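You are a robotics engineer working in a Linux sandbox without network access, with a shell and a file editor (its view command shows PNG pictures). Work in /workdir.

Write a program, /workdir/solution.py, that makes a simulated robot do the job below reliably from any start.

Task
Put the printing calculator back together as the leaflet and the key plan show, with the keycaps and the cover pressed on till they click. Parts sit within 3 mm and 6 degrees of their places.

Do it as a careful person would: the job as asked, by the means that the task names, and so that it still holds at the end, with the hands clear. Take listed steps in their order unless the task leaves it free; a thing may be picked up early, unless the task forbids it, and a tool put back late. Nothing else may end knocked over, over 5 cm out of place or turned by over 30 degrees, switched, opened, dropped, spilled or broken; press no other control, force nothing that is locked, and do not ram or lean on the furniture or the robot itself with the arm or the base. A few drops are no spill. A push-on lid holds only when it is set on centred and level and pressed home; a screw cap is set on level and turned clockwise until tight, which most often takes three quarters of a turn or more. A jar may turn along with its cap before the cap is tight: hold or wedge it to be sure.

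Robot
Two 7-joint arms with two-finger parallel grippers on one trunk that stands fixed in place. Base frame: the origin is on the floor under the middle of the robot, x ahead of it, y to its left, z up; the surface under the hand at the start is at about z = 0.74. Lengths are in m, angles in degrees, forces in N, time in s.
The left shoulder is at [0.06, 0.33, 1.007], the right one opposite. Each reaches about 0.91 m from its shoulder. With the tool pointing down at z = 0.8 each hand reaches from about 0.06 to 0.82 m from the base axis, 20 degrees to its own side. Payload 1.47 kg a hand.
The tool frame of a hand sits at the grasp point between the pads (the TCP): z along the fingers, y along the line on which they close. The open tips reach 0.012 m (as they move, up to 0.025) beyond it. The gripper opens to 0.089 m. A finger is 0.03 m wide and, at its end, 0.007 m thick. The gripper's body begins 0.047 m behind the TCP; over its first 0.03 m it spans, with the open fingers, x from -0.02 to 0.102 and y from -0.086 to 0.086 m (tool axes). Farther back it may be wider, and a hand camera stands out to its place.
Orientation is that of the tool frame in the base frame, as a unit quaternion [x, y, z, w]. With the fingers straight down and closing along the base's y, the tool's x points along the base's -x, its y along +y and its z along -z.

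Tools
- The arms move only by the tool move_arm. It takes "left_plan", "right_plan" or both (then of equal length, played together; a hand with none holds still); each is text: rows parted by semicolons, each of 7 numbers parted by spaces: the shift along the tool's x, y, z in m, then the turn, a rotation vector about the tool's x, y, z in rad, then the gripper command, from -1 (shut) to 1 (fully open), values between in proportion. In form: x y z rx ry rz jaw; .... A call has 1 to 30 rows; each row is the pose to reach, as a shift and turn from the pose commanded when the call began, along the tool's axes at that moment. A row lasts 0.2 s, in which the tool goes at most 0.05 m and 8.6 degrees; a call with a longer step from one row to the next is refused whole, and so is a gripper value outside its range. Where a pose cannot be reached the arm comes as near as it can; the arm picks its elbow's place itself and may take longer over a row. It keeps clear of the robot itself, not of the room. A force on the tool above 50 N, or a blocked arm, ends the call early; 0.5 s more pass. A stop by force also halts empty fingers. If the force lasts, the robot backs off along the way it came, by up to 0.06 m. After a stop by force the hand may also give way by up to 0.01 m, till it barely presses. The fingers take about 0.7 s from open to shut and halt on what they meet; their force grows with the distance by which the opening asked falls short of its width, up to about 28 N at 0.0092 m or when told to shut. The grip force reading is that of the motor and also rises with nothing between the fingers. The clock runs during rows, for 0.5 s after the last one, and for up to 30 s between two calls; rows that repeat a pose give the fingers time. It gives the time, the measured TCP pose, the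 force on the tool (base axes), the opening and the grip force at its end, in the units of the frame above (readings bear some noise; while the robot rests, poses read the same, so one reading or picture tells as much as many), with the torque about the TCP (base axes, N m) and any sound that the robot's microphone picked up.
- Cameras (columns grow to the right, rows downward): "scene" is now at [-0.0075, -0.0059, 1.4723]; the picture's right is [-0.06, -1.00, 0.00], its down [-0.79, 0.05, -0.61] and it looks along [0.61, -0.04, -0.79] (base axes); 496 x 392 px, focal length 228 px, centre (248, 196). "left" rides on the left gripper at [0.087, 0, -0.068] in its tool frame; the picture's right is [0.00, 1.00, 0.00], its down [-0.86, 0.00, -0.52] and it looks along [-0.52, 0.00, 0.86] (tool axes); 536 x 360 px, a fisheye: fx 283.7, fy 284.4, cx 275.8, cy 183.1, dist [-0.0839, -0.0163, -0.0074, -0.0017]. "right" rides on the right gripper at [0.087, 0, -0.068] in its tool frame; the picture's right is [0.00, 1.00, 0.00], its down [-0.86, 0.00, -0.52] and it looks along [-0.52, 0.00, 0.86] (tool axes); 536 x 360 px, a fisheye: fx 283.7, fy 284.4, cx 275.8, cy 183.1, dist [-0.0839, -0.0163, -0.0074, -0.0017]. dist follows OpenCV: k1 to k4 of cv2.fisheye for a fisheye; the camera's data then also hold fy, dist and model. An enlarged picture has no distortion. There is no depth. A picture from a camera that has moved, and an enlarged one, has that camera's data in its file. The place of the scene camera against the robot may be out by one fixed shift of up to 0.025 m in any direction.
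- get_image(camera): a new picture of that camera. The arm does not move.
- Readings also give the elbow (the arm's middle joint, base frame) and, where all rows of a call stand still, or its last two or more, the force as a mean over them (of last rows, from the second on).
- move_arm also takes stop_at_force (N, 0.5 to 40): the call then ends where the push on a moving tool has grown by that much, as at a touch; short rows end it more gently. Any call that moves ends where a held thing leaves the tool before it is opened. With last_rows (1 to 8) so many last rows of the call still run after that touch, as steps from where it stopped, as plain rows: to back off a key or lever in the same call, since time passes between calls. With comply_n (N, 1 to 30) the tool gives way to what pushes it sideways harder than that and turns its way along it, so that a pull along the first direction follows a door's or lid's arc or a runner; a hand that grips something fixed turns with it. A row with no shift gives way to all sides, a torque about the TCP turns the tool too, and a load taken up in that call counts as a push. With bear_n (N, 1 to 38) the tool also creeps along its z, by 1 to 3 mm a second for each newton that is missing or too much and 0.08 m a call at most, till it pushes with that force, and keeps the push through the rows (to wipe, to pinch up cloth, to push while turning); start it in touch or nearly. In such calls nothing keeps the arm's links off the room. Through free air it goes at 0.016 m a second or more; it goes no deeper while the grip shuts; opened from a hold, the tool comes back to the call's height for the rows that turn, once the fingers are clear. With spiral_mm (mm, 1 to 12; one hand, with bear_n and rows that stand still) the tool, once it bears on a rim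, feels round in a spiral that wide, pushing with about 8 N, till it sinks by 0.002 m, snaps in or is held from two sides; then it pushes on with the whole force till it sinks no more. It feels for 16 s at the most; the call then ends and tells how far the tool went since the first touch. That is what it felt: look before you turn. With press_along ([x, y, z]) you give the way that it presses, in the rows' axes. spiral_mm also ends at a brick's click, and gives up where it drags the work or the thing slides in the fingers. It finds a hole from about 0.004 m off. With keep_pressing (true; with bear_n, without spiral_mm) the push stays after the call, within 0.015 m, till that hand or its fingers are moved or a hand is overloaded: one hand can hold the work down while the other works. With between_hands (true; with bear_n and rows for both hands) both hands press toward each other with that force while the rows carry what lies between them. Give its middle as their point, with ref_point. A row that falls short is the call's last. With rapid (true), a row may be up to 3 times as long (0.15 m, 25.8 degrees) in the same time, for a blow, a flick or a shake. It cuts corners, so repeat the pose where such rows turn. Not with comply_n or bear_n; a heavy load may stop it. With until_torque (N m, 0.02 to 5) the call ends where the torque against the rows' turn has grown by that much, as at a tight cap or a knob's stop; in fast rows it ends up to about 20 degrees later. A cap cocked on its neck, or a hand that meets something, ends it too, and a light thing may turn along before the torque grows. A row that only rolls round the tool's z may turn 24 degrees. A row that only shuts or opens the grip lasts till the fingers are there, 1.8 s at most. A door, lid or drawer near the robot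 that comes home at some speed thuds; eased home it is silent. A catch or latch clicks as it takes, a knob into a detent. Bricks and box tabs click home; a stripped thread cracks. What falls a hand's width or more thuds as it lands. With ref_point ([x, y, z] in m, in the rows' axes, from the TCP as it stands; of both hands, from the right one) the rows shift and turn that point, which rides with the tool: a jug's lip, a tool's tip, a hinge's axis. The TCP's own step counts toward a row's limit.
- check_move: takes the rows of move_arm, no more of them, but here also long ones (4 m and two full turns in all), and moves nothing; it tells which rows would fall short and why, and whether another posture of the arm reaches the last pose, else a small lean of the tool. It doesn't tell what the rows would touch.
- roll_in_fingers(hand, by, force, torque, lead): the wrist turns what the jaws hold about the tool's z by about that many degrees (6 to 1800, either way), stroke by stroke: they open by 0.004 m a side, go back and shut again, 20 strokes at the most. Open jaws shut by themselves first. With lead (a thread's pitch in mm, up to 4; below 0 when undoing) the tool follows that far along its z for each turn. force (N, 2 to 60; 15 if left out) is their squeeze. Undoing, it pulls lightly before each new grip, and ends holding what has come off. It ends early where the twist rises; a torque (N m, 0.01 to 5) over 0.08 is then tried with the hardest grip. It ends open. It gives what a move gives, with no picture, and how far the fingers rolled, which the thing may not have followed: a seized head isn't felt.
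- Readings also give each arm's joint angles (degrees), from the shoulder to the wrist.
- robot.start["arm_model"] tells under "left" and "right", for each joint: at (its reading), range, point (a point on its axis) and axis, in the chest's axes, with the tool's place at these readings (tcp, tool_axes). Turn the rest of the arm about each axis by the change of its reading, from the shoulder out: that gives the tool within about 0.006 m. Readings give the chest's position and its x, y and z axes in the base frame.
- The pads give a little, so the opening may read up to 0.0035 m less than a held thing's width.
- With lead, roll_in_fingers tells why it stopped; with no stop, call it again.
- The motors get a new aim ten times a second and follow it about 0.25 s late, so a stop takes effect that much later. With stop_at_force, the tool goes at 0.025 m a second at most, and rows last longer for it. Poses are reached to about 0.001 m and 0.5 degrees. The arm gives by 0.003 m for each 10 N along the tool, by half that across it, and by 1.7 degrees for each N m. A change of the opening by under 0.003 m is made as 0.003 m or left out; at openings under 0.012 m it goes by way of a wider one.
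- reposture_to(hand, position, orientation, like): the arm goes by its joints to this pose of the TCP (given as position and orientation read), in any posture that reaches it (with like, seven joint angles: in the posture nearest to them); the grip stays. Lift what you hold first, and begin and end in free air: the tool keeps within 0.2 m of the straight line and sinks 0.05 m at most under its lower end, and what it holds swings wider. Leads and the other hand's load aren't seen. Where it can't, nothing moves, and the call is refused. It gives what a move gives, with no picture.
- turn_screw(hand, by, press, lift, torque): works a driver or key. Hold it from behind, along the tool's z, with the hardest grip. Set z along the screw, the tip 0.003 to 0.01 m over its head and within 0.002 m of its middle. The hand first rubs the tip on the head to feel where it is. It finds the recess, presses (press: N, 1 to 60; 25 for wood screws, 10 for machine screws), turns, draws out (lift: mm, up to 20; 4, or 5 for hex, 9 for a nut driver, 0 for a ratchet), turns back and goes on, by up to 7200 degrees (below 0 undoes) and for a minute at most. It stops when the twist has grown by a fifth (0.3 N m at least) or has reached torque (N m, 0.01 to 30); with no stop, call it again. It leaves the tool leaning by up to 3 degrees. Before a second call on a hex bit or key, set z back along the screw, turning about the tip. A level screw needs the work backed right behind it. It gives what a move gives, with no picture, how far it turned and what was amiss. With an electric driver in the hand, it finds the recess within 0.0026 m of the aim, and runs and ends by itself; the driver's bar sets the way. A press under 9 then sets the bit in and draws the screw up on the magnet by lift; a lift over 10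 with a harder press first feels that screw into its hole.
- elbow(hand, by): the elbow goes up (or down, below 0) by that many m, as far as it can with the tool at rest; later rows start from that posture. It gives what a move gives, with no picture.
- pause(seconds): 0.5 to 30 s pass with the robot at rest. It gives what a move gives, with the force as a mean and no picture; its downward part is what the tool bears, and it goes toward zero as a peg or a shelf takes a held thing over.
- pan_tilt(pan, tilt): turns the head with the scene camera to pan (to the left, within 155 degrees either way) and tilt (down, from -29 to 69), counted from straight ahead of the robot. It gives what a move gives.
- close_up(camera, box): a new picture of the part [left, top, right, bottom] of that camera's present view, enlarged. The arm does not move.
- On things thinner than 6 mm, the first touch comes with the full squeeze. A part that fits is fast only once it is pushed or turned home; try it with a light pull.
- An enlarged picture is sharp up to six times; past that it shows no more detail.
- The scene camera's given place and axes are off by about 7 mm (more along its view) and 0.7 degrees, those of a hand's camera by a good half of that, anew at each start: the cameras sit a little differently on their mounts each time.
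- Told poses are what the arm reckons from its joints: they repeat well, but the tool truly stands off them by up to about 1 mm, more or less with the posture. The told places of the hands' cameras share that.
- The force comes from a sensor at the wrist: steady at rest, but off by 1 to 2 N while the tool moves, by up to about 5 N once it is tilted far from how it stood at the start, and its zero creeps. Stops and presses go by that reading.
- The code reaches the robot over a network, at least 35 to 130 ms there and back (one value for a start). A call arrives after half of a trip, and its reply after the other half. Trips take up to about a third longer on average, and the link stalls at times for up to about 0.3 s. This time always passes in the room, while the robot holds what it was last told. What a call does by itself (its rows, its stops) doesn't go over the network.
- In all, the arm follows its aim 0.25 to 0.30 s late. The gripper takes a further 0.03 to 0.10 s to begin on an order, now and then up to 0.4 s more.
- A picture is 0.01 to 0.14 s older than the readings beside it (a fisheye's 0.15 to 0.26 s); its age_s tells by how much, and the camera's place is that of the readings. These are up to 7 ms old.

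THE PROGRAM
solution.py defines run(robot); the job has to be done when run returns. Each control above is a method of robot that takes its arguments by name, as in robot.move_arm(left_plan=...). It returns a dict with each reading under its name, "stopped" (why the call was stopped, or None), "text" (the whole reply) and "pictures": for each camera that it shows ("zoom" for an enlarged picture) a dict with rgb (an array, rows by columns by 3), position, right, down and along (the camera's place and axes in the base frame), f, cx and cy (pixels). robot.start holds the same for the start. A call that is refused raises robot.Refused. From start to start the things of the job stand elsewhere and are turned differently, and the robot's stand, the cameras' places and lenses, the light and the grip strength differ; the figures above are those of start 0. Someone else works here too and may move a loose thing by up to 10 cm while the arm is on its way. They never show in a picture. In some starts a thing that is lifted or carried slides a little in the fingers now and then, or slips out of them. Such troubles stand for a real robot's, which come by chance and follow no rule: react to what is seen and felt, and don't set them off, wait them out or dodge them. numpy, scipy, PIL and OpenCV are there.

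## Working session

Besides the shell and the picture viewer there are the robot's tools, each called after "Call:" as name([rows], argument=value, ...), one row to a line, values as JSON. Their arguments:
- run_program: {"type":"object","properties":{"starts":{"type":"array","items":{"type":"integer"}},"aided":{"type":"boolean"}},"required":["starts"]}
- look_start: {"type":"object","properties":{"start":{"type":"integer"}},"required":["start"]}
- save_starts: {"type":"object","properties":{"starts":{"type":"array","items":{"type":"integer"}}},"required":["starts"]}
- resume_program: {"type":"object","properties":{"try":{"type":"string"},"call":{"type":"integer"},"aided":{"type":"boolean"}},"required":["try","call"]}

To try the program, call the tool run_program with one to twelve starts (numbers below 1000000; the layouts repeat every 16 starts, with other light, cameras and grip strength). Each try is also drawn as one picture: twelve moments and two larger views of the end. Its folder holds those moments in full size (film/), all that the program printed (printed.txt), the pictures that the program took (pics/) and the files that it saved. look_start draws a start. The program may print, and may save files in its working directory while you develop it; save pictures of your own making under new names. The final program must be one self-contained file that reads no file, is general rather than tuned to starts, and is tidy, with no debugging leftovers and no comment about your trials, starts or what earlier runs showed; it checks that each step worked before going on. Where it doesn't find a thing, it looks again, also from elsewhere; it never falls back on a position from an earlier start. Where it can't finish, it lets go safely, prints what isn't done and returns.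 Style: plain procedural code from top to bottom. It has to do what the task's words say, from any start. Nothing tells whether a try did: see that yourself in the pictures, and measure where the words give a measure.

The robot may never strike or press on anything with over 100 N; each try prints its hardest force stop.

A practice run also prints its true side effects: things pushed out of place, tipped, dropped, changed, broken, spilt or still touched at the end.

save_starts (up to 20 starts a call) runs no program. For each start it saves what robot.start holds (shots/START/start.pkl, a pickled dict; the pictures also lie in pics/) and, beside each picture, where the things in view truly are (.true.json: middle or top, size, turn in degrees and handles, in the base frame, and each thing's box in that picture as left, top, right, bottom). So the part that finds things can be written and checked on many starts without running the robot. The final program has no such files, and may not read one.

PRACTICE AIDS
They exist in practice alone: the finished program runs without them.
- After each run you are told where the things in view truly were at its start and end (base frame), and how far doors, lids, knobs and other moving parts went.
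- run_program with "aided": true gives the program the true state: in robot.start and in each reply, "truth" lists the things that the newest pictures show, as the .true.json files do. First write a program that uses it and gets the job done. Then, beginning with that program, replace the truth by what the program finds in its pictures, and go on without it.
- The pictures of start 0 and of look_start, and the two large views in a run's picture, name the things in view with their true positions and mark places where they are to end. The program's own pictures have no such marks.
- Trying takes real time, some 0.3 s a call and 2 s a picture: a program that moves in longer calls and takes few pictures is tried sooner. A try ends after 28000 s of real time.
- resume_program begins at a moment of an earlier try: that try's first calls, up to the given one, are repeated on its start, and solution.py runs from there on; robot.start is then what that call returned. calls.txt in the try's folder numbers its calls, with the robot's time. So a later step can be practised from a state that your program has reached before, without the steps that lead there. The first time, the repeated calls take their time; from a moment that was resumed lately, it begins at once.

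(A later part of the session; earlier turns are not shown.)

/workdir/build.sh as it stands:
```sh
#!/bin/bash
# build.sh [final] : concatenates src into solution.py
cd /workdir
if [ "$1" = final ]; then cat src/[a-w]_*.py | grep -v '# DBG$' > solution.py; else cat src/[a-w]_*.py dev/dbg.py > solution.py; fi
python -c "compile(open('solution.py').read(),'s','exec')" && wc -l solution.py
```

Call:
run_program(starts=[14,15,13,10,0,3])

```text
start 14: the program ran to its end; ended at 406 s after 260 calls; force stops 0; side effects: none; picture: runs/028_start14/film.png
truly, at the start (base frame, m): printing calculator middle [0.581, -0.058, 0.765], turned -94.0 degrees; platen roller middle [0.58, -0.289, 0.752], turned -154.0 degrees; ink cartridge middle [0.435, -0.205, 0.751], turned 2.0 degrees; tally roll middle [0.712, -0.214, 0.764], turned 13.0 degrees; number keycap middle [0.461, 0.312, 0.747], turned -147.0 degrees; number keycap middle [0.682, 0.343, 0.747], turned -103.0 degrees; number keycap middle [0.478, 0.086, 0.747], turned 37.0 degrees; number keycap middle [0.701, 0.218, 0.747], turned -169.0 degrees; number keycap middle [0.596, 0.067, 0.747], turned 24.0 degrees; number keycap middle [0.464, 0.161, 0.747], turned 168.0 degrees; number keycap middle [0.642, 0.197, 0.747], turned 12.0 degrees; number keycap middle [0.565, 0.281, 0.747], turned -33.0 degrees; number keycap middle [0.612, 0.246, 0.747], turned -145.0 degrees; number keycap middle [0.597, 0.131, 0.747], turned 175.0 degrees; number keycap middle [0.518, 0.262, 0.747], turned 75.0 degrees; number keycap middle [0.522, 0.131, 0.747], turned -160.0 degrees
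truly, at the end (base frame, m): printing calculator middle [0.581, -0.058, 0.765], turned -94.0 degrees; platen roller middle [0.613, -0.035, 0.784], turned -94.0 degrees; ink cartridge middle [0.435, -0.205, 0.751], turned 2.0 degrees; tally roll middle [0.712, -0.214, 0.764], turned 13.0 degrees; number keycap middle [0.461, 0.312, 0.747], turned -147.0 degrees; number keycap middle [0.682, 0.343, 0.747], turned -103.0 degrees; number keycap middle [0.478, 0.086, 0.747], turned 37.0 degrees; number keycap middle [0.701, 0.218, 0.747], turned -169.0 degrees; number keycap middle [0.596, 0.067, 0.747], turned 24.0 degrees; number keycap middle [0.464, 0.161, 0.747], turned 168.0 degrees; number keycap middle [0.642, 0.197, 0.747], turned 12.0 degrees; number keycap middle [0.565, 0.281, 0.747], turned -33.0 degrees; number keycap middle [0.612, 0.246, 0.747], turned -145.0 degrees; number keycap middle [0.597, 0.131, 0.747], turned 175.0 degrees; number keycap middle [0.518, 0.262, 0.747], turned 75.0 degrees; number keycap middle [0.522, 0.131, 0.747], turned -160.0 degrees
Not fitted: cartridge, cover, roll, 7, 8, 9, 4, 5, 6, 1, 2, 3, 0, 00, .

start 15: the program ran to its end; ended at 539 s after 333 calls; force stops 0; side effects: none; picture: runs/028_start15/film.png
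truly, at the start (base frame, m): printing calculator middle [0.54, 0.064, 0.765], turned -176.0 degrees; platen roller middle [0.72, -0.096, 0.748], turned -156.0 degrees; ink cartridge middle [0.43, -0.149, 0.751], turned -91.0 degrees; tally roll middle [0.457, -0.247, 0.764], turned 102.0 degrees; number keycap middle [0.695, 0.003, 0.747], turned -65.0 degrees; number keycap middle [0.413, 0.185, 0.747], turned 150.0 degrees; number keycap middle [0.733, 0.232, 0.747], turned -129.0 degrees; number keycap middle [0.658, 0.354, 0.747], turned 160.0 degrees; number keycap middle [0.74, 0.302, 0.747], turned 170.0 degrees; number keycap middle [0.498, 0.333, 0.747], turned 156.0 degrees; number keycap middle [0.678, 0.206, 0.747], turned 128.0 degrees; number keycap middle [0.457, 0.271, 0.747], turned 106.0 degrees; number keycap middle [0.408, 0.0, 0.747], turned -107.0 degrees; number keycap middle [0.5, 0.261, 0.747], turned -89.0 degrees; number keycap middle [0.747, 0.138, 0.747], turned 134.0 degrees; number keycap middle [0.645, 0.277, 0.747], turned 26.0 degrees
truly, at the end (base frame, m): printing calculator middle [0.54, 0.064, 0.765], turned -176.0 degrees; platen roller middle [0.568, 0.035, 0.784], turned -176.0 degrees; ink cartridge middle [0.43, -0.149, 0.751], turned -91.0 degrees; tally roll middle [0.457, -0.247, 0.764], turned 102.0 degrees; number keycap middle [0.695, 0.003, 0.747], turned -65.0 degrees; number keycap middle [0.413, 0.185, 0.747], turned 150.0 degrees; number keycap middle [0.733, 0.232, 0.747], turned -129.0 degrees; number keycap middle [0.658, 0.354, 0.747], turned 160.0 degrees; number keycap middle [0.74, 0.302, 0.747], turned 170.0 degrees; number keycap middle [0.498, 0.333, 0.747], turned 156.0 degrees; number keycap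 middle [0.678, 0.206, 0.747], turned 128.0 degrees; number keycap middle [0.457, 0.271, 0.747], turned 106.0 degrees; number keycap middle [0.408, 0.0, 0.747], turned -107.0 degrees; number keycap middle [0.5, 0.261, 0.747], turned -89.0 degrees; number keycap middle [0.747, 0.138, 0.747], turned 134.0 degrees; number keycap middle [0.645, 0.277, 0.747], turned 26.0 degrees
Not fitted: cartridge, cover, roll, 7, 8, 9, 4, 5, 6, 1, 2, 3, 0, 00, .

start 13: the program ran to its end; ended at 402 s after 264 calls; force stops 0; side effects: none; picture: runs/028_start13/film.png
truly, at the start (base frame, m): printing calculator middle [0.455, -0.059, 0.765], turned 70.0 degrees; platen roller middle [0.35, -0.253, 0.748], turned 10.0 degrees; ink cartridge middle [0.679, -0.246, 0.751], turned -86.0 degrees; tally roll middle [0.428, -0.529, 0.764], turned 160.0 degrees; number keycap middle [0.381, 0.198, 0.747], turned -160.0 degrees; number keycap middle [0.427, 0.15, 0.747], turned -47.0 degrees; number keycap middle [0.558, 0.087, 0.747], turned 179.0 degrees; number keycap middle [0.334, 0.228, 0.747], turned 0.0 degrees; number keycap middle [0.461, 0.198, 0.747], turned -120.0 degrees; number keycap middle [0.663, -0.027, 0.747], turned -14.0 degrees; number keycap middle [0.326, 0.147, 0.747], turned -90.0 degrees; number keycap middle [0.502, 0.185, 0.747], turned -136.0 degrees; number keycap middle [0.626, 0.233, 0.747], turned -141.0 degrees; number keycap middle [0.459, 0.111, 0.747], turned 106.0 degrees; number keycap middle [0.561, 0.155, 0.747], turned 79.0 degrees; number keycap middle [0.55, 0.222, 0.747], turned -67.0 degrees
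truly, at the end (base frame, m): printing calculator middle [0.455, -0.059, 0.765], turned 70.0 degrees; platen roller middle [0.418, -0.071, 0.784], turned 70.0 degrees; ink cartridge middle [0.679, -0.246, 0.751], turned -86.0 degrees; tally roll middle [0.428, -0.529, 0.764], turned 160.0 degrees; number keycap middle [0.381, 0.198, 0.747], turned -160.0 degrees; number keycap middle [0.427, 0.15, 0.747], turned -47.0 degrees; number keycap middle [0.558, 0.087, 0.747], turned 179.0 degrees; number keycap middle [0.334, 0.228, 0.747], turned 0.0 degrees; number keycap middle [0.461, 0.198, 0.747], turned -120.0 degrees; number keycap middle [0.663, -0.027, 0.747], turned -14.0 degrees; number keycap middle [0.326, 0.147, 0.747], turned -90.0 degrees; number keycap middle [0.502, 0.185, 0.747], turned -136.0 degrees; number keycap middle [0.626, 0.233, 0.747], turned -141.0 degrees; number keycap middle [0.459, 0.111, 0.747], turned 106.0 degrees; number keycap middle [0.561, 0.155, 0.747], turned 79.0 degrees; number keycap middle [0.55, 0.222, 0.747], turned -67.0 degrees
Not fitted: cartridge, cover, roll, 7, 8, 9, 4, 5, 6, 1, 2, 3, 0, 00, .

start 10: the program ran to its end; ended at 493 s after 313 calls; force stops 0; side effects: none; picture: runs/028_start10/film.png
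truly, at the start (base frame, m): printing calculator middle [0.53, -0.151, 0.765], turned 89.0 degrees; platen roller middle [0.343, -0.376, 0.748], turned -32.0 degrees; ink cartridge middle [0.522, -0.513, 0.751], turned 124.0 degrees; tally roll middle [0.447, -0.455, 0.767], turned -103.0 degrees; number keycap middle [0.507, 0.164, 0.747], turned -165.0 degrees; number keycap middle [0.495, 0.102, 0.747], turned -91.0 degrees; number keycap middle [0.651, 0.001, 0.747], turned -94.0 degrees; number keycap middle [0.532, 0.009, 0.747], turned 157.0 degrees; number keycap middle [0.423, -0.023, 0.747], turned -164.0 degrees; number keycap middle [0.547, 0.071, 0.747], turned -25.0 degrees; number keycap middle [0.68, 0.097, 0.747], turned 26.0 degrees; number keycap middle [0.346, -0.155, 0.747], turned -125.0 degrees; number keycap middle [0.414, 0.021, 0.747], turned 162.0 degrees; number keycap middle [0.46, 0.273, 0.747], turned -129.0 degrees; number keycap middle [0.442, 0.202, 0.747], turned -173.0 degrees; number keycap middle [0.652, 0.168, 0.747], turned 170.0 degrees
truly, at the end (base frame, m): printing calculator middle [0.53, -0.151, 0.765], turned 89.0 degrees; platen roller middle [0.499, -0.173, 0.784], turned 89.0 degrees; ink cartridge middle [0.522, -0.513, 0.751], turned 124.0 degrees; tally roll middle [0.447, -0.455, 0.767], turned -103.0 degrees; number keycap middle [0.507, 0.164, 0.747], turned -165.0 degrees; number keycap middle [0.495, 0.102, 0.747], turned -91.0 degrees; number keycap middle [0.651, 0.001, 0.747], turned -94.0 degrees; number keycap middle [0.532, 0.009, 0.747], turned 157.0 degrees; number keycap middle [0.423, -0.023, 0.747], turned -164.0 degrees; number keycap middle [0.547, 0.071, 0.747], turned -25.0 degrees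; number keycap middle [0.68, 0.097, 0.747], turned 26.0 degrees; number keycap middle [0.346, -0.155, 0.747], turned -125.0 degrees; number keycap middle [0.414, 0.021, 0.747], turned 162.0 degrees; number keycap middle [0.46, 0.273, 0.747], turned -129.0 degrees; number keycap middle [0.442, 0.202, 0.747], turned -173.0 degrees; number keycap middle [0.652, 0.168, 0.747], turned 170.0 degrees
Not fitted: cartridge, cover, roll, 7, 8, 9, 4, 5, 6, 1, 2, 3, 0, 00, .

start 0: the program ran to its end; ended at 583 s after 367 calls; force stops 0; side effects: none; picture: runs/028_start0/film.png
truly, at the start (base frame, m): printing calculator middle [0.545, 0.0, 0.765], turned -90.0 degrees; platen roller middle [0.523, -0.156, 0.751], turned 69.0 degrees; ink cartridge middle [0.618, -0.264, 0.751], turned 113.0 degrees; tally roll middle [0.467, -0.415, 0.764], turned 0.0 degrees; number keycap middle [0.457, 0.298, 0.747], turned -180.0 degrees; number keycap middle [0.551, 0.42, 0.747], turned -39.0 degrees; number keycap middle [0.43, 0.252, 0.747], turned 34.0 degrees; number keycap middle [0.518, 0.298, 0.747], turned 9.0 degrees; number keycap middle [0.408, 0.169, 0.747], turned -5.0 degrees; number keycap middle [0.595, 0.123, 0.747], turned 92.0 degrees; number keycap middle [0.438, 0.211, 0.747], turned 115.0 degrees; number keycap middle [0.385, 0.076, 0.747], turned -138.0 degrees; number keycap middle [0.713, 0.088, 0.747], turned -178.0 degrees; number keycap middle [0.535, 0.245, 0.747], turned 59.0 degrees; number keycap middle [0.646, 0.147, 0.747], turned -52.0 degrees; number keycap middle [0.57, 0.197, 0.747], turned -78.0 degrees
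truly, at the end (base frame, m): printing calculator middle [0.545, 0.0, 0.765], turned -90.0 degrees; platen roller middle [0.576, 0.022, 0.784], turned -90.0 degrees; ink cartridge middle [0.618, -0.264, 0.751], turned 113.0 degrees; tally roll middle [0.467, -0.415, 0.764], turned 0.0 degrees; number keycap middle [0.457, 0.298, 0.747], turned -180.0 degrees; number keycap middle [0.551, 0.42, 0.747], turned -39.0 degrees; number keycap middle [0.43, 0.252, 0.747], turned 34.0 degrees; number keycap middle [0.518, 0.298, 0.747], turned 9.0 degrees; number keycap middle [0.408, 0.169, 0.747], turned -5.0 degrees; number keycap middle [0.481, 0.159, 0.747], turned 46.0 degrees; number keycap middle [0.438, 0.211, 0.747], turned 115.0 degrees; number keycap middle [0.385, 0.076, 0.747], turned -138.0 degrees; number keycap middle [0.713, 0.088, 0.747], turned -178.0 degrees; number keycap middle [0.535, 0.245, 0.747], turned 59.0 degrees; number keycap middle [0.646, 0.147, 0.747], turned -52.0 degrees; number keycap middle [0.57, 0.197, 0.747], turned -78.0 degrees
Not fitted: cartridge, cover, roll, 7, 8, 9, 4, 5, 6, 1, 2, 3, 0, 00, .

start 3: the program ran to its end; ended at 421 s after 265 calls; force stops 0; side effects: none; picture: runs/028_start3/film.png
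truly, at the start (base frame, m): printing calculator middle [0.647, 0.063, 0.765], turned -95.0 degrees; platen roller middle [0.5, -0.265, 0.748], turned -170.0 degrees; ink cartridge middle [0.76, 0.196, 0.751], turned -12.0 degrees; tally roll middle [0.498, -0.13, 0.764], turned -1.0 degrees; number keycap middle [0.55, 0.217, 0.747], turned 60.0 degrees; number keycap middle [0.808, 0.132, 0.747], turned 11.0 degrees; number keycap middle [0.526, 0.3, 0.747], turned 146.0 degrees; number keycap middle [0.658, 0.392, 0.747], turned -40.0 degrees; number keycap middle [0.503, 0.419, 0.747], turned -36.0 degrees; number keycap middle [0.653, 0.317, 0.747], turned 106.0 degrees; number keycap middle [0.583, 0.266, 0.747], turned -51.0 degrees; number keycap middle [0.663, 0.212, 0.747], turned 115.0 degrees; number keycap middle [0.519, -0.059, 0.747], turned -152.0 degrees; number keycap middle [0.488, 0.114, 0.747], turned 127.0 degrees; number keycap middle [0.739, 0.339, 0.747], turned -11.0 degrees; number keycap middle [0.592, 0.217, 0.747], turned -83.0 degrees
truly, at the end (base frame, m): printing calculator middle [0.647, 0.063, 0.765], turned -95.0 degrees; platen roller middle [0.679, 0.084, 0.784], turned 85.0 degrees; ink cartridge middle [0.76, 0.196, 0.751], turned -12.0 degrees; tally roll middle [0.498, -0.13, 0.764], turned -1.0 degrees; number keycap middle [0.55, 0.217, 0.747], turned 60.0 degrees; number keycap middle [0.808, 0.132, 0.747], turned 11.0 degrees; number keycap middle [0.526, 0.3, 0.747], turned 146.0 degrees; number keycap middle [0.658, 0.392, 0.747], turned -40.0 degrees; number keycap middle [0.503, 0.419, 0.747], turned -36.0 degrees; number keycap middle [0.653, 0.317, 0.747], turned 106.0 degrees; number keycap middle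 [0.583, 0.266, 0.747], turned -51.0 degrees; number keycap middle [0.663, 0.212, 0.747], turned 115.0 degrees; number keycap middle [0.519, -0.059, 0.747], turned -152.0 degrees; number keycap middle [0.488, 0.114, 0.747], turned 127.0 degrees; number keycap middle [0.739, 0.339, 0.747], turned -11.0 degrees; number keycap middle [0.592, 0.217, 0.747], turned -83.0 degrees
Not fitted: cartridge, cover, roll, 7, 8, 9, 4, 5, 6, 1, 2, 3, 0, 00, .
```

```bash
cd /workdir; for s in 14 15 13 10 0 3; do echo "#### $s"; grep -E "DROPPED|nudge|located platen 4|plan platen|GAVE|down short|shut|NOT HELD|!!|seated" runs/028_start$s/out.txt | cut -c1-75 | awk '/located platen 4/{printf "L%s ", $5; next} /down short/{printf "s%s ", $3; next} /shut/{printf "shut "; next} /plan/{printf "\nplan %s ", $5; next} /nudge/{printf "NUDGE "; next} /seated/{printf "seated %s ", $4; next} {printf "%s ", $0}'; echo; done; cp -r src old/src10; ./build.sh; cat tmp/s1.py
```

```text
#### 14

plan 5.4 s0.1 shut DROPPED platen -21.47475323802776 51.76446945570534 L0.73 NUDGE L0.81 
plan 2.3 s-0.0 shut seated 0.71 seated  
#### 15

plan 1.1 s0.2 shut DROPPED platen -20.082022265941177 56.11225616690871 L0.24 L0.29 L0.25 L0.68 NUDGE L0.77 
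plan 2.1 s0.2 shut seated 0.73 seated  
#### 13

plan 0.6 s-0.2 shut DROPPED platen -19.879711598460254 52.19742143343174 L0.68 NUDGE L0.77 
plan 2.7 s-0.1 shut 
plan 1.3 s0.6 shut seated 0.75 seated  
#### 10

plan 0.8 s-0.2 shut DROPPED platen -20.507986784843787 52.101568587790176 L0.37 L0.76 NUDGE L0.70 
plan 3.5 s0.0 shut 
plan 1.6 s-0.2 shut seated 0.68 seated  
#### 0

plan 2.2 s-0.1 shut DROPPED platen -23.604770988882507 56.00688313772373 L0.72 s-0.5 shut NUDGE L0.76 
plan 6.3 L0.72 
plan 6.2 L0.74 
plan 7.0 s0.2 shut 
plan 0.8 s0.0 shut seated 0.71 seated  
#### 3

plan 2.8 s-0.1 shut DROPPED platen -29.392203567245428 55.62591132387192 L0.31 L0.71 NUDGE L0.79 
plan 6.1 s0.0 shut seated 0.80 seated  
1914 solution.py
import re,sys,glob
for d in sorted(glob.glob('/workdir/runs/%s_start*'%sys.argv[1])):
    L=open(d+'/out.txt').read().split('\n'); out=[]; att={}; 
    for l in L:
        m=re.match(r'===== (\S+) (\d+) ',l)
        if m: att[m[1]]=int(m[2])
    dropped=[l.split()[1] for l in L if l.startswith('DROPPED')]
    gave={l.split()[2]:' '.join(l.split()[3:]) for l in L if l.startswith('GAVE')}
    print(d[-7:],' '.join('%s%s:%d%s'%(n,'*'*(n in dropped),a,'X' if n in gave else '') for n,a in att.items() if a or n in dropped or n in gave))
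    for n,g in gave.items(): print('      ',n,g)
```

Call:
run_program(starts=[82,83,84,85,87,88,89,90,91])

```text
start 82: the program ran to its end; ended at 957 s after 734 calls; force stops 0; side effects: none; picture: runs/029_start82/film.png
truly, at the start (base frame, m): printing calculator middle [0.602, -0.012, 0.765], turned -90.0 degrees; platen roller middle [0.732, -0.197, 0.748], turned -49.0 degrees; ink cartridge middle [0.775, 0.093, 0.751], turned -179.0 degrees; tally roll middle [0.633, -0.356, 0.766], turned -28.0 degrees; number keycap middle [0.469, 0.299, 0.747], turned 69.0 degrees; number keycap middle [0.626, 0.112, 0.747], turned -21.0 degrees; number keycap middle [0.594, 0.216, 0.747], turned 135.0 degrees; number keycap middle [0.68, 0.202, 0.747], turned 133.0 degrees; number keycap middle [0.542, 0.154, 0.747], turned -19.0 degrees; number keycap middle [0.543, 0.196, 0.747], turned -71.0 degrees; number keycap middle [0.806, 0.193, 0.747], turned 77.0 degrees; number keycap middle [0.697, 0.275, 0.747], turned 166.0 degrees; number keycap middle [0.808, 0.148, 0.747], turned 102.0 degrees; number keycap middle [0.696, 0.122, 0.747], turned 86.0 degrees; number keycap middle [0.608, 0.263, 0.747], turned 89.0 degrees; number keycap middle [0.65, 0.347, 0.747], turned 19.0 degrees
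truly, at the end (base frame, m): printing calculator middle [0.602, -0.012, 0.765], turned -90.0 degrees; platen roller middle [0.633, 0.014, 0.784], turned 90.0 degrees; ink cartridge middle [0.633, -0.056, 0.781], turned 90.0 degrees; tally roll middle [0.694, 0.012, 0.794], turned -90.0 degrees; number keycap middle [0.554, 0.019, 0.78], turned -90.0 degrees; number keycap middle [0.5, 0.019, 0.78], turned -90.0 degrees; number keycap middle [0.527, 0.046, 0.78], turned -90.0 degrees; number keycap middle [0.581, 0.019, 0.78], turned -90.0 degrees; number keycap middle [0.527, -0.008, 0.78], turned -90.0 degrees; number keycap middle [0.581, 0.046, 0.78], turned -91.0 degrees; number keycap middle [0.5, -0.008, 0.78], turned -91.0 degrees; number keycap middle [0.554, 0.046, 0.78], turned -90.0 degrees; number keycap middle [0.581, -0.008, 0.78], turned -90.0 degrees; number keycap middle [0.527, 0.019, 0.78], turned -90.0 degrees; number keycap middle [0.5, 0.046, 0.78], turned -90.0 degrees; number keycap middle [0.554, -0.008, 0.78], turned -91.0 degrees
All parts are in their seats.

start 83: the program ran to its end; ended at 1220 s after 898 calls; force stops 0; side effects: none; picture: runs/029_start83/film.png
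truly, at the start (base frame, m): printing calculator middle [0.647, 0.063, 0.765], turned -95.0 degrees; platen roller middle [0.5, -0.265, 0.748], turned -170.0 degrees; ink cartridge middle [0.76, 0.196, 0.751], turned -12.0 degrees; tally roll middle [0.498, -0.13, 0.764], turned -1.0 degrees; number keycap middle [0.55, 0.217, 0.747], turned 60.0 degrees; number keycap middle [0.808, 0.132, 0.747], turned 11.0 degrees; number keycap middle [0.526, 0.3, 0.747], turned 146.0 degrees; number keycap middle [0.658, 0.392, 0.747], turned -40.0 degrees; number keycap middle [0.503, 0.419, 0.747], turned -36.0 degrees; number keycap middle [0.653, 0.317, 0.747], turned 106.0 degrees; number keycap middle [0.583, 0.266, 0.747], turned -51.0 degrees; number keycap middle [0.663, 0.212, 0.747], turned 115.0 degrees; number keycap middle [0.519, -0.059, 0.747], turned -152.0 degrees; number keycap middle [0.488, 0.114, 0.747], turned 127.0 degrees; number keycap middle [0.739, 0.339, 0.747], turned -11.0 degrees; number keycap middle [0.592, 0.217, 0.747], turned -83.0 degrees
truly, at the end (base frame, m): printing calculator middle [0.647, 0.063, 0.765], turned -95.0 degrees; platen roller middle [0.68, 0.084, 0.784], turned -95.0 degrees; ink cartridge middle [0.674, 0.017, 0.781], turned -94.0 degrees; tally roll middle [0.741, 0.079, 0.794], turned 85.0 degrees; number keycap middle [0.601, 0.098, 0.78], turned -95.0 degrees; number keycap middle [0.548, 0.103, 0.78], turned -95.0 degrees; number keycap middle [0.577, 0.127, 0.78], turned -95.0 degrees; number keycap middle [0.628, 0.096, 0.78], turned -95.0 degrees; number keycap middle [0.572, 0.073, 0.78], turned -95.0 degrees; number keycap middle [0.631, 0.123, 0.78], turned -94.0 degrees; number keycap middle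 [0.545, 0.076, 0.78], turned -95.0 degrees; number keycap middle [0.604, 0.125, 0.78], turned -95.0 degrees; number keycap middle [0.626, 0.069, 0.78], turned -95.0 degrees; number keycap middle [0.575, 0.1, 0.78], turned -95.0 degrees; number keycap middle [0.55, 0.129, 0.78], turned -94.0 degrees; number keycap middle [0.599, 0.071, 0.78], turned -95.0 degrees
All parts are in their seats.

start 84: the program ran to its end; ended at 997 s after 751 calls; force stops 0; side effects: none; picture: runs/029_start84/film.png
truly, at the start (base frame, m): printing calculator middle [0.697, -0.073, 0.765], turned -89.0 degrees; platen roller middle [0.843, -0.266, 0.748], turned -59.0 degrees; ink cartridge middle [0.569, -0.207, 0.751], turned -154.0 degrees; tally roll middle [0.535, -0.294, 0.764], turned -19.0 degrees; number keycap middle [0.61, 0.164, 0.747], turned 162.0 degrees; number keycap middle [0.773, 0.072, 0.747], turned 70.0 degrees; number keycap middle [0.617, 0.108, 0.747], turned 87.0 degrees; number keycap middle [0.768, 0.295, 0.747], turned -78.0 degrees; number keycap middle [0.678, 0.351, 0.747], turned 67.0 degrees; number keycap middle [0.533, 0.047, 0.747], turned -6.0 degrees; number keycap middle [0.527, -0.007, 0.747], turned 19.0 degrees; number keycap middle [0.866, 0.111, 0.747], turned -114.0 degrees; number keycap middle [0.687, 0.082, 0.747], turned -103.0 degrees; number keycap middle [0.671, 0.146, 0.747], turned 57.0 degrees; number keycap middle [0.624, 0.22, 0.747], turned 170.0 degrees; number keycap middle [0.706, 0.302, 0.747], turned 132.0 degrees
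truly, at the end (base frame, m): printing calculator middle [0.697, -0.073, 0.765], turned -89.0 degrees; platen roller middle [0.728, -0.047, 0.784], turned 91.0 degrees; ink cartridge middle [0.729, -0.116, 0.781], turned -89.0 degrees; tally roll middle [0.79, -0.047, 0.794], turned -89.0 degrees; number keycap middle [0.649, -0.042, 0.78], turned -90.0 degrees; number keycap middle [0.595, -0.043, 0.78], turned -90.0 degrees; number keycap middle [0.621, -0.015, 0.78], turned -89.0 degrees; number keycap middle [0.676, -0.042, 0.78], turned -88.0 degrees; number keycap middle [0.622, -0.069, 0.78], turned -88.0 degrees; number keycap middle [0.675, -0.015, 0.78], turned -89.0 degrees; number keycap middle [0.595, -0.07, 0.78], turned -90.0 degrees; number keycap middle [0.648, -0.015, 0.78], turned -89.0 degrees; number keycap middle [0.676, -0.069, 0.78], turned -89.0 degrees; number keycap middle [0.622, -0.042, 0.78], turned -87.0 degrees; number keycap middle [0.594, -0.016, 0.78], turned -89.0 degrees; number keycap middle [0.649, -0.069, 0.78], turned -90.0 degrees
All parts are in their seats.

start 85: the program ran to its end; ended at 1176 s after 866 calls; force stops 0; side effects: none; picture: runs/029_start85/film.png
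truly, at the start (base frame, m): printing calculator middle [0.585, -0.103, 0.765], turned -92.0 degrees; platen roller middle [0.398, -0.011, 0.748], turned 83.0 degrees; ink cartridge middle [0.504, -0.501, 0.751], turned -139.0 degrees; tally roll middle [0.591, -0.25, 0.764], turned -27.0 degrees; number keycap middle [0.537, 0.032, 0.747], turned 138.0 degrees; number keycap middle [0.53, 0.111, 0.747], turned 172.0 degrees; number keycap middle [0.486, 0.048, 0.747], turned 28.0 degrees; number keycap middle [0.398, 0.339, 0.747], turned -19.0 degrees; number keycap middle [0.659, 0.114, 0.747], turned -121.0 degrees; number keycap middle [0.416, 0.146, 0.747], turned -137.0 degrees; number keycap middle [0.533, 0.244, 0.747], turned 177.0 degrees; number keycap middle [0.456, 0.24, 0.747], turned -42.0 degrees; number keycap middle [0.412, -0.096, 0.747], turned -127.0 degrees; number keycap middle [0.672, 0.281, 0.747], turned 141.0 degrees; number keycap middle [0.672, 0.185, 0.747], turned -132.0 degrees; number keycap middle [0.374, 0.082, 0.747], turned 160.0 degrees
truly, at the end (base frame, m): printing calculator middle [0.585, -0.103, 0.765], turned -92.0 degrees; platen roller middle [0.617, -0.079, 0.784], turned 88.0 degrees; ink cartridge middle [0.614, -0.149, 0.781], turned -92.0 degrees; tally roll middle [0.677, -0.083, 0.794], turned -92.0 degrees; number keycap middle [0.538, -0.07, 0.78], turned -92.0 degrees; number keycap middle [0.484, -0.068, 0.78], turned -92.0 degrees; number keycap middle [0.512, -0.042, 0.78], turned -93.0 degrees; number keycap middle [0.565, -0.071, 0.78], turned -93.0 degrees; number keycap middle [0.51, -0.096, 0.78], turned -92.0 degrees; number keycap middle [0.566, -0.044, 0.78], turned -92.0 degrees; number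 keycap middle [0.483, -0.095, 0.78], turned -92.0 degrees; number keycap middle [0.539, -0.043, 0.78], turned -93.0 degrees; number keycap middle [0.564, -0.098, 0.78], turned -92.0 degrees; number keycap middle [0.511, -0.069, 0.78], turned -93.0 degrees; number keycap middle [0.485, -0.041, 0.78], turned -92.0 degrees; number keycap middle [0.537, -0.097, 0.78], turned -92.0 degrees
All parts are in their seats.

start 87: the program ran to its end; ended at 1014 s after 727 calls; force stops 0; side effects: none; picture: runs/029_start87/film.png
truly, at the start (base frame, m): printing calculator middle [0.515, -0.059, 0.765], turned -94.0 degrees; platen roller middle [0.696, -0.147, 0.748], turned -122.0 degrees; ink cartridge middle [0.592, -0.205, 0.751], turned 81.0 degrees; tally roll middle [0.712, -0.306, 0.764], turned 167.0 degrees; number keycap middle [0.463, 0.064, 0.747], turned 62.0 degrees; number keycap middle [0.507, 0.066, 0.747], turned -137.0 degrees; number keycap middle [0.625, 0.212, 0.747], turned 132.0 degrees; number keycap middle [0.566, 0.234, 0.747], turned -42.0 degrees; number keycap middle [0.705, -0.024, 0.747], turned -104.0 degrees; number keycap middle [0.529, 0.183, 0.747], turned 172.0 degrees; number keycap middle [0.575, 0.179, 0.747], turned 155.0 degrees; number keycap middle [0.557, 0.071, 0.747], turned 71.0 degrees; number keycap middle [0.356, -0.064, 0.747], turned 130.0 degrees; number keycap middle [0.458, 0.287, 0.747], turned -84.0 degrees; number keycap middle [0.619, 0.321, 0.747], turned -28.0 degrees; number keycap middle [0.419, 0.113, 0.747], turned -147.0 degrees
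truly, at the end (base frame, m): printing calculator middle [0.515, -0.059, 0.765], turned -94.0 degrees; platen roller middle [0.548, -0.036, 0.784], turned -94.0 degrees; ink cartridge middle [0.544, -0.105, 0.781], turned 86.0 degrees; tally roll middle [0.61, -0.042, 0.794], turned 86.0 degrees; number keycap middle [0.47, -0.025, 0.78], turned -94.0 degrees; number keycap middle [0.416, -0.021, 0.78], turned -95.0 degrees; number keycap middle [0.445, 0.004, 0.78], turned -94.0 degrees; number keycap middle [0.497, -0.027, 0.78], turned -94.0 degrees; number keycap middle [0.441, -0.05, 0.78], turned -93.0 degrees; number keycap middle [0.499, 0.0, 0.78], turned -94.0 degrees; number keycap middle [0.414, -0.048, 0.78], turned -94.0 degrees; number keycap middle [0.472, 0.002, 0.78], turned -94.0 degrees; number keycap middle [0.495, -0.054, 0.78], turned -93.0 degrees; number keycap middle [0.443, -0.023, 0.78], turned -93.0 degrees; number keycap middle [0.418, 0.006, 0.78], turned -95.0 degrees; number keycap middle [0.468, -0.052, 0.78], turned -94.0 degrees
All parts are in their seats.

start 88: the program ran to its end; ended at 1014 s after 771 calls; force stops 0; side effects: none; picture: runs/029_start88/film.png
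truly, at the start (base frame, m): printing calculator middle [0.556, -0.075, 0.765], turned -92.0 degrees; platen roller middle [0.503, -0.423, 0.75], turned 105.0 degrees; ink cartridge middle [0.403, -0.341, 0.751], turned -148.0 degrees; tally roll middle [0.445, -0.234, 0.766], turned 163.0 degrees; number keycap middle [0.41, 0.298, 0.747], turned 148.0 degrees; number keycap middle [0.529, 0.081, 0.747], turned -136.0 degrees; number keycap middle [0.653, 0.071, 0.747], turned -164.0 degrees; number keycap middle [0.522, 0.281, 0.747], turned -146.0 degrees; number keycap middle [0.479, 0.22, 0.747], turned 127.0 degrees; number keycap middle [0.618, 0.25, 0.747], turned 68.0 degrees; number keycap middle [0.564, 0.161, 0.747], turned 44.0 degrees; number keycap middle [0.589, 0.389, 0.747], turned 41.0 degrees; number keycap middle [0.611, 0.138, 0.747], turned -82.0 degrees; number keycap middle [0.378, -0.042, 0.747], turned -148.0 degrees; number keycap middle [0.58, 0.282, 0.747], turned 82.0 degrees; number keycap middle [0.385, 0.025, 0.747], turned -43.0 degrees
truly, at the end (base frame, m): printing calculator middle [0.556, -0.075, 0.765], turned -92.0 degrees; platen roller middle [0.588, -0.051, 0.784], turned -92.0 degrees; ink cartridge middle [0.586, -0.12, 0.781], turned -92.0 degrees; tally roll middle [0.65, -0.055, 0.794], turned 87.0 degrees; number keycap middle [0.509, -0.042, 0.78], turned -92.0 degrees; number keycap middle [0.455, -0.04, 0.78], turned -92.0 degrees; number keycap middle [0.483, -0.014, 0.78], turned -95.0 degrees; number keycap middle [0.536, -0.043, 0.78], turned -92.0 degrees; number keycap middle [0.481, -0.068, 0.78], turned -93.0 degrees; number keycap middle [0.537, -0.016, 0.78], turned -94.0 degrees; number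 keycap middle [0.454, -0.067, 0.78], turned -94.0 degrees; number keycap middle [0.51, -0.015, 0.78], turned -92.0 degrees; number keycap middle [0.535, -0.07, 0.78], turned -92.0 degrees; number keycap middle [0.482, -0.041, 0.78], turned -92.0 degrees; number keycap middle [0.456, -0.013, 0.78], turned -93.0 degrees; number keycap middle [0.508, -0.069, 0.78], turned -92.0 degrees
All parts are in their seats.

start 89: the program ran to its end; ended at 943 s after 725 calls; force stops 1, the hardest at 50 N; side effects: none; picture: runs/029_start89/film.png
truly, at the start (base frame, m): printing calculator middle [0.484, -0.017, 0.765], turned -82.0 degrees; platen roller middle [0.324, -0.079, 0.748], turned -92.0 degrees; ink cartridge middle [0.527, -0.305, 0.751], turned 119.0 degrees; tally roll middle [0.674, -0.121, 0.764], turned -102.0 degrees; number keycap middle [0.503, 0.215, 0.747], turned -123.0 degrees; number keycap middle [0.324, 0.071, 0.747], turned 38.0 degrees; number keycap middle [0.654, 0.158, 0.747], turned -108.0 degrees; number keycap middle [0.335, 0.117, 0.747], turned -56.0 degrees; number keycap middle [0.394, 0.171, 0.747], turned 104.0 degrees; number keycap middle [0.454, 0.232, 0.747], turned -93.0 degrees; number keycap middle [0.517, 0.396, 0.747], turned 147.0 degrees; number keycap middle [0.427, 0.326, 0.747], turned 98.0 degrees; number keycap middle [0.507, 0.176, 0.747], turned 155.0 degrees; number keycap middle [0.392, 0.13, 0.747], turned -52.0 degrees; number keycap middle [0.567, 0.226, 0.747], turned -162.0 degrees; number keycap middle [0.651, 0.291, 0.747], turned 160.0 degrees
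truly, at the end (base frame, m): printing calculator middle [0.484, -0.017, 0.765], turned -82.0 degrees; platen roller middle [0.512, 0.013, 0.784], turned -82.0 degrees; ink cartridge middle [0.521, -0.056, 0.781], turned -82.0 degrees; tally roll middle [0.573, 0.02, 0.794], turned -82.0 degrees; number keycap middle [0.432, 0.007, 0.78], turned -82.0 degrees; number keycap middle [0.379, 0.0, 0.78], turned -80.0 degrees; number keycap middle [0.402, 0.03, 0.78], turned -82.0 degrees; number keycap middle [0.459, 0.011, 0.78], turned -83.0 degrees; number keycap middle [0.409, -0.023, 0.78], turned -83.0 degrees; number keycap middle [0.456, 0.038, 0.78], turned -82.0 degrees; number keycap middle [0.383, -0.027, 0.78], turned -85.0 degrees; number keycap middle [0.429, 0.034, 0.78], turned -84.0 degrees; number keycap middle [0.463, -0.016, 0.78], turned -82.0 degrees; number keycap middle [0.406, 0.004, 0.78], turned -82.0 degrees; number keycap middle [0.375, 0.027, 0.78], turned -82.0 degrees; number keycap middle [0.436, -0.019, 0.78], turned -82.0 degrees
All parts are in their seats.

start 90: the program ran to its end; ended at 990 s after 758 calls; force stops 0; side effects: none; picture: runs/029_start90/film.png
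truly, at the start (base frame, m): printing calculator middle [0.53, -0.151, 0.765], turned 89.0 degrees; platen roller middle [0.343, -0.376, 0.748], turned -32.0 degrees; ink cartridge middle [0.522, -0.513, 0.751], turned 124.0 degrees; tally roll middle [0.447, -0.455, 0.767], turned -103.0 degrees; number keycap middle [0.507, 0.164, 0.747], turned -165.0 degrees; number keycap middle [0.495, 0.102, 0.747], turned -91.0 degrees; number keycap middle [0.651, 0.001, 0.747], turned -94.0 degrees; number keycap middle [0.532, 0.009, 0.747], turned 157.0 degrees; number keycap middle [0.423, -0.023, 0.747], turned -164.0 degrees; number keycap middle [0.547, 0.071, 0.747], turned -25.0 degrees; number keycap middle [0.68, 0.097, 0.747], turned 26.0 degrees; number keycap middle [0.346, -0.155, 0.747], turned -125.0 degrees; number keycap middle [0.414, 0.021, 0.747], turned 162.0 degrees; number keycap middle [0.46, 0.273, 0.747], turned -129.0 degrees; number keycap middle [0.442, 0.202, 0.747], turned -173.0 degrees; number keycap middle [0.652, 0.168, 0.747], turned 170.0 degrees
truly, at the end (base frame, m): printing calculator middle [0.53, -0.151, 0.765], turned 89.0 degrees; platen roller middle [0.499, -0.173, 0.784], turned 89.0 degrees; ink cartridge middle [0.5, -0.106, 0.781], turned -90.0 degrees; tally roll middle [0.436, -0.174, 0.794], turned -91.0 degrees; number keycap middle [0.578, -0.183, 0.78], turned 89.0 degrees; number keycap middle [0.632, -0.183, 0.78], turned 90.0 degrees; number keycap middle [0.604, -0.21, 0.78], turned 89.0 degrees; number keycap middle [0.551, -0.182, 0.78], turned 89.0 degrees; number keycap middle [0.605, -0.156, 0.78], turned 89.0 degrees; number keycap middle [0.55, -0.209, 0.78], turned 89.0 degrees; number keycap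 middle [0.632, -0.156, 0.78], turned 90.0 degrees; number keycap middle [0.577, -0.21, 0.78], turned 89.0 degrees; number keycap middle [0.551, -0.155, 0.78], turned 89.0 degrees; number keycap middle [0.605, -0.183, 0.78], turned 90.0 degrees; number keycap middle [0.631, -0.21, 0.78], turned 89.0 degrees; number keycap middle [0.578, -0.156, 0.78], turned 89.0 degrees
All parts are in their seats.

start 91: the program ran to its end; ended at 974 s after 725 calls; force stops 0; side effects: none; picture: runs/029_start91/film.png
truly, at the start (base frame, m): printing calculator middle [0.595, -0.05, 0.765], turned -90.0 degrees; platen roller middle [0.405, -0.366, 0.748], turned -62.0 degrees; ink cartridge middle [0.761, -0.195, 0.751], turned 87.0 degrees; tally roll middle [0.474, -0.182, 0.764], turned -5.0 degrees; number keycap middle [0.661, 0.296, 0.747], turned -5.0 degrees; number keycap middle [0.598, 0.257, 0.747], turned -72.0 degrees; number keycap middle [0.666, 0.193, 0.747], turned -13.0 degrees; number keycap middle [0.471, 0.091, 0.747], turned -60.0 degrees; number keycap middle [0.535, 0.16, 0.747], turned -103.0 degrees; number keycap middle [0.431, -0.057, 0.747], turned -120.0 degrees; number keycap middle [0.448, 0.148, 0.747], turned 173.0 degrees; number keycap middle [0.613, 0.072, 0.747], turned 80.0 degrees; number keycap middle [0.559, 0.305, 0.747], turned 8.0 degrees; number keycap middle [0.751, 0.011, 0.747], turned 146.0 degrees; number keycap middle [0.428, -0.007, 0.747], turned -99.0 degrees; number keycap middle [0.485, 0.249, 0.747], turned 179.0 degrees
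truly, at the end (base frame, m): printing calculator middle [0.595, -0.05, 0.765], turned -90.0 degrees; platen roller middle [0.626, -0.026, 0.784], turned 90.0 degrees; ink cartridge middle [0.627, -0.094, 0.781], turned 91.0 degrees; tally roll middle [0.689, -0.026, 0.794], turned -90.0 degrees; number keycap middle [0.547, -0.019, 0.78], turned -90.0 degrees; number keycap middle [0.493, -0.019, 0.78], turned -90.0 degrees; number keycap middle [0.52, 0.008, 0.78], turned -91.0 degrees; number keycap middle [0.574, -0.019, 0.78], turned -90.0 degrees; number keycap middle [0.52, -0.046, 0.78], turned -90.0 degrees; number keycap middle [0.574, 0.008, 0.78], turned -90.0 degrees; number keycap middle [0.493, -0.046, 0.78], turned -92.0 degrees; number keycap middle [0.547, 0.008, 0.78], turned -90.0 degrees; number keycap middle [0.574, -0.046, 0.78], turned -89.0 degrees; number keycap middle [0.52, -0.019, 0.78], turned -90.0 degrees; number keycap middle [0.493, 0.008, 0.78], turned -90.0 degrees; number keycap middle [0.547, -0.046, 0.78], turned -90.0 degrees
All parts are in their seats.
```

```bash
cd /workdir; python tmp/s1.py 029; grep -B7 -A8 '!!STOP' runs/029_start89/out.txt | grep -v '\[#' | cut -c1-250; cat runs/029_start82/printed.txt; cat runs/029_start82/calls.txt | tail -2
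```

```text
start82 
start83 cover:1 0:4
start84 
start85 roll:2 5:1 3:1
start87 
start88 7:1
start89 roll:1
start90 cover:1
start91 
   calc share 0.84 change [ 0.05  0.   -0.25  0.01  0.06 -0.01]
      (stop [])
   trial [0. 0.] short 2.5 l t 571.4 err [0. 0. 0.] 0.00 F [-0.1, 0.4, 0.3] gap 0.0179 STOP   q 
   trial [1. 0.] short -1.7 l t 576.9 err [1.16 0.44 0.55] 0.41 F [2.7, 0.3, 0.7] gap 0.0179    q 
   held 5 share 1.00 (0.0, 0.0) change [ 0.06  0.33 -0.83 -0.02  0.22 -0.03]
   !!STOP move_arm 577.9 stopped in row 1 (left hand): the force on the tool passed its limit at 50 N (the readings are from after the stop); the commanded pose is now the measured one [0.4305, 0.0049, 0.8111] [0.2302, -0.5799, 1.0097] [-0.1, 0.3, 0.
   calc share 0.84 change [ 0.24 -0.06  0.29  0.03  0.03  0.03]
   seated 5 share 1.00 [-0.05  0.03  0.94 -0.39  0.03  0.03] False 0.0
   calc share 0.83 change [ 0.02 -0.08  0.06  0.02  0.01 -0.02]
      (stop [])
   press 20 at 1.3 l t 587.2 err [0. 0. 0.] 0.00 F [-0.1, 0.3, 0.3] gap 0.0 STOP  snap q 
All parts are in their seats.
733 955.6 s reposture_to
734 956.8 s move_arm
```

```bash
cd /workdir && for s in 82 83 84 85 87 88 89 90 91; do echo "## $s"; grep -B4 FAILED runs/029_start$s/out.txt | grep -v '\[#' | cut -c1-150 ; done | head -120
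```

```text
## 82
## 83
   shut r t 293.8 err [-0.28 -0.28  0.55] 0.07 F [-0.4, 0.6, -0.2] gap 0.0561    q 
      (stop [])
   lifted r t 295.6 err [0. 0. 0.] 0.00 F [-0.4, 0.5, -0.4] gap 0.0129 STOP   q 
      AT [ 742.  -107.3  815.5] [17.2, 51.9, 1.5, 67.6, -1.9, 50.4, 2.6] stopped in row 3 (right hand): the held thing left the tool; the commanded po
   FAILED cover
--
   arrived l t 837.3 err [0. 0. 0.] 0.00 F [-1.1, 0.4, -0.6] gap 0.0 STOP   q 
      AT [621.5 177.6 908.8] [15.6, 24.1, -0.4, 95.0, -0.1, 60.4, 37.3] stopped (left hand): the held thing left the tool; the commanded pose is now t
   put down l t 837.3 err [0. 0. 0.] 0.00 F [-1.1, 0.4, -0.6] gap 0.0 STOP   q 
      AT [621.5 177.6 908.8] [15.6, 24.1, -0.4, 95.0, -0.1, 60.4, 37.3] stopped (left hand): the held thing left the tool; the commanded pose is now t
   FAILED 0
## 84
## 85
   shut r t 302.0 err [ 0.28 -0.    0.48] 0.12 F [0.1, -0.5, 0.1] gap 0.0568    q 
      (stop [])
   lifted r t 304.2 err [0. 0. 0.] 0.00 F [0.0, -0.2, -0.1] gap 0.002 STOP   q 
      AT [ 590.9 -250.8  824.2] [7.6, 22.9, 0.9, 111.8, -0.4, 45.3, -55.0] stopped in row 3 (right hand): the held thing left the tool; the commanded 
   FAILED roll
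--
   shut r t 336.4 err [0.18 0.21 0.48] 0.17 F [0.3, -0.2, 0.4] gap 0.0568    q 
      (stop [])
   lifted r t 338.7 err [0. 0. 0.] 0.00 F [0.4, 0.0, -0.2] gap 0.0 STOP   q 
      AT [ 589.7 -252.6  825.4] [6.7, 22.6, 1.8, 112.0, -1.2, 45.4, -54.7] stopped in row 3 (right hand): the held thing left the tool; the commanded 
   FAILED roll
--
   spotted 0.18855153024196625
   located 5 1 share 0.00 [536.3   31.68 747.57  -0.01  -0.02 137.79] off [-0.   -0.02  0.  ] up [-0. -0.  1.]
   read . 0.10 facing [0.86]
   FAILED 5
--
   shut l t 887.9 err [0.68 0.1  0.19] 0.18 F [-0.7, 0.7, 0.6] gap 0.0179    q 
      (stop [])
   lifted l t 890.3 err [0. 0. 0.] 0.00 F [-0.9, 0.2, 0.4] gap 0.0 STOP   q 
      AT [659.4 114.  819.2] [18.8, 41.5, 1.4, 82.3, -1.2, 56.3, -10.4] stopped in row 6 (left hand): the held thing left the tool; the commanded pose
   FAILED 3
## 87
## 88
   arrived l t 379.7 err [0. 0. 0.] 0.00 F [0.3, 0.7, 0.0] gap 0.0 STOP   q 
      AT [559.   25.8 900.4] [30.5, 25.3, 1.1, 94.4, -0.6, 60.4, -124.5] stopped (left hand): the held thing left the tool; the commanded pose is now 
   put down l t 379.7 err [0. 0. 0.] 0.00 F [0.3, 0.7, 0.0] gap 0.0 STOP   q 
      AT [559.   25.8 900.4] [30.5, 25.3, 1.1, 94.4, -0.6, 60.4, -124.5] stopped (left hand): the held thing left the tool; the commanded pose is now 
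   FAILED 7
## 89
   plan roll right cost 0.1 [  -0.     -0.     18.77 -127.28  127.28    0.  ] [573. -31.] [547. -27.] [572.62  20.46 794.25]
   spotted []
   located roll 1 share 0.00 [ 674.68 -120.55  764.52   -0.      0.     76.98] off [ 0.55 -0.37 -0.  ] up [-0. -0.  1.]
   FAILED roll
## 90
   plan cover right cost 0.6 [   0.     -0.     25.26 -180.      0.      0.  ] [492.   8.] [402.  67.] [ 498.72 -149.7   787.28]
   spotted 0.23903287947177887
   located cover 1 share 0.19 [ 629.74 -338.59  755.62   -0.05    0.02    7.09] off [ 2.2   4.21 -0.03] up [-0. -0.  1.]
   FAILED cover
## 91
```

```bash
cd /workdir && grep "plan 5" runs/029_start89/out.txt; grep -l '!!STOP' runs/*/out.txt | tr '\n' ' '; echo; for f in $(grep -l '!!STOP' runs/0[12]*/out.txt); do grep -B3 '!!STOP.*passed its limit' $f | grep -v '\[#' | cut -c1-130; done | head -50; echo; grep -h "trial" runs/029*/out.txt runs/025*/out.txt | awk '{for(i=1;i<=NF;i++) if($i=="short") printf "%.0f\n", $(i+1)}' | sort -n | uniq -c | tr '\n' ';'
```

```text
   plan 5 left cost 2.7 [  0.     0.    26.08 127.28 127.28  -0.  ] [382. -18.] [419.  48.] [431.77   7.23 787.25]
runs/021_start59/out.txt runs/022_start70/out.txt runs/025_start78/out.txt runs/027_start13/out.txt runs/029_start83/out.txt runs/029_start88/out.txt runs/029_start89/out.txt 
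   down short 0.0 r t 258.6 err [0.2  0.03 0.04] 0.21 F [0.0, -0.5, 0.4] gap 0.0239    q 
   shut r t 260.0 err [ 1.   -0.27  0.44] 0.27 F [2.4, -2.2, 1.0] gap 0.0123    q 
   !!STOP move_arm 260.8 stopped in row 2 (right hand): the force on the tool passed its limit at 114 N (the readings are from aft
   trial [1. 0.] short -1.7 l t 576.9 err [1.16 0.44 0.55] 0.41 F [2.7, 0.3, 0.7] gap 0.0179    q 
   held 5 share 1.00 (0.0, 0.0) change [ 0.06  0.33 -0.83 -0.02  0.22 -0.03]
   !!STOP move_arm 577.9 stopped in row 1 (left hand): the force on the tool passed its limit at 50 N (the readings are from after

      6 -2;      4 -1;     93 -0;    150 0;     18 1;      3 2;      2 3;      1 6;      4 7;
```

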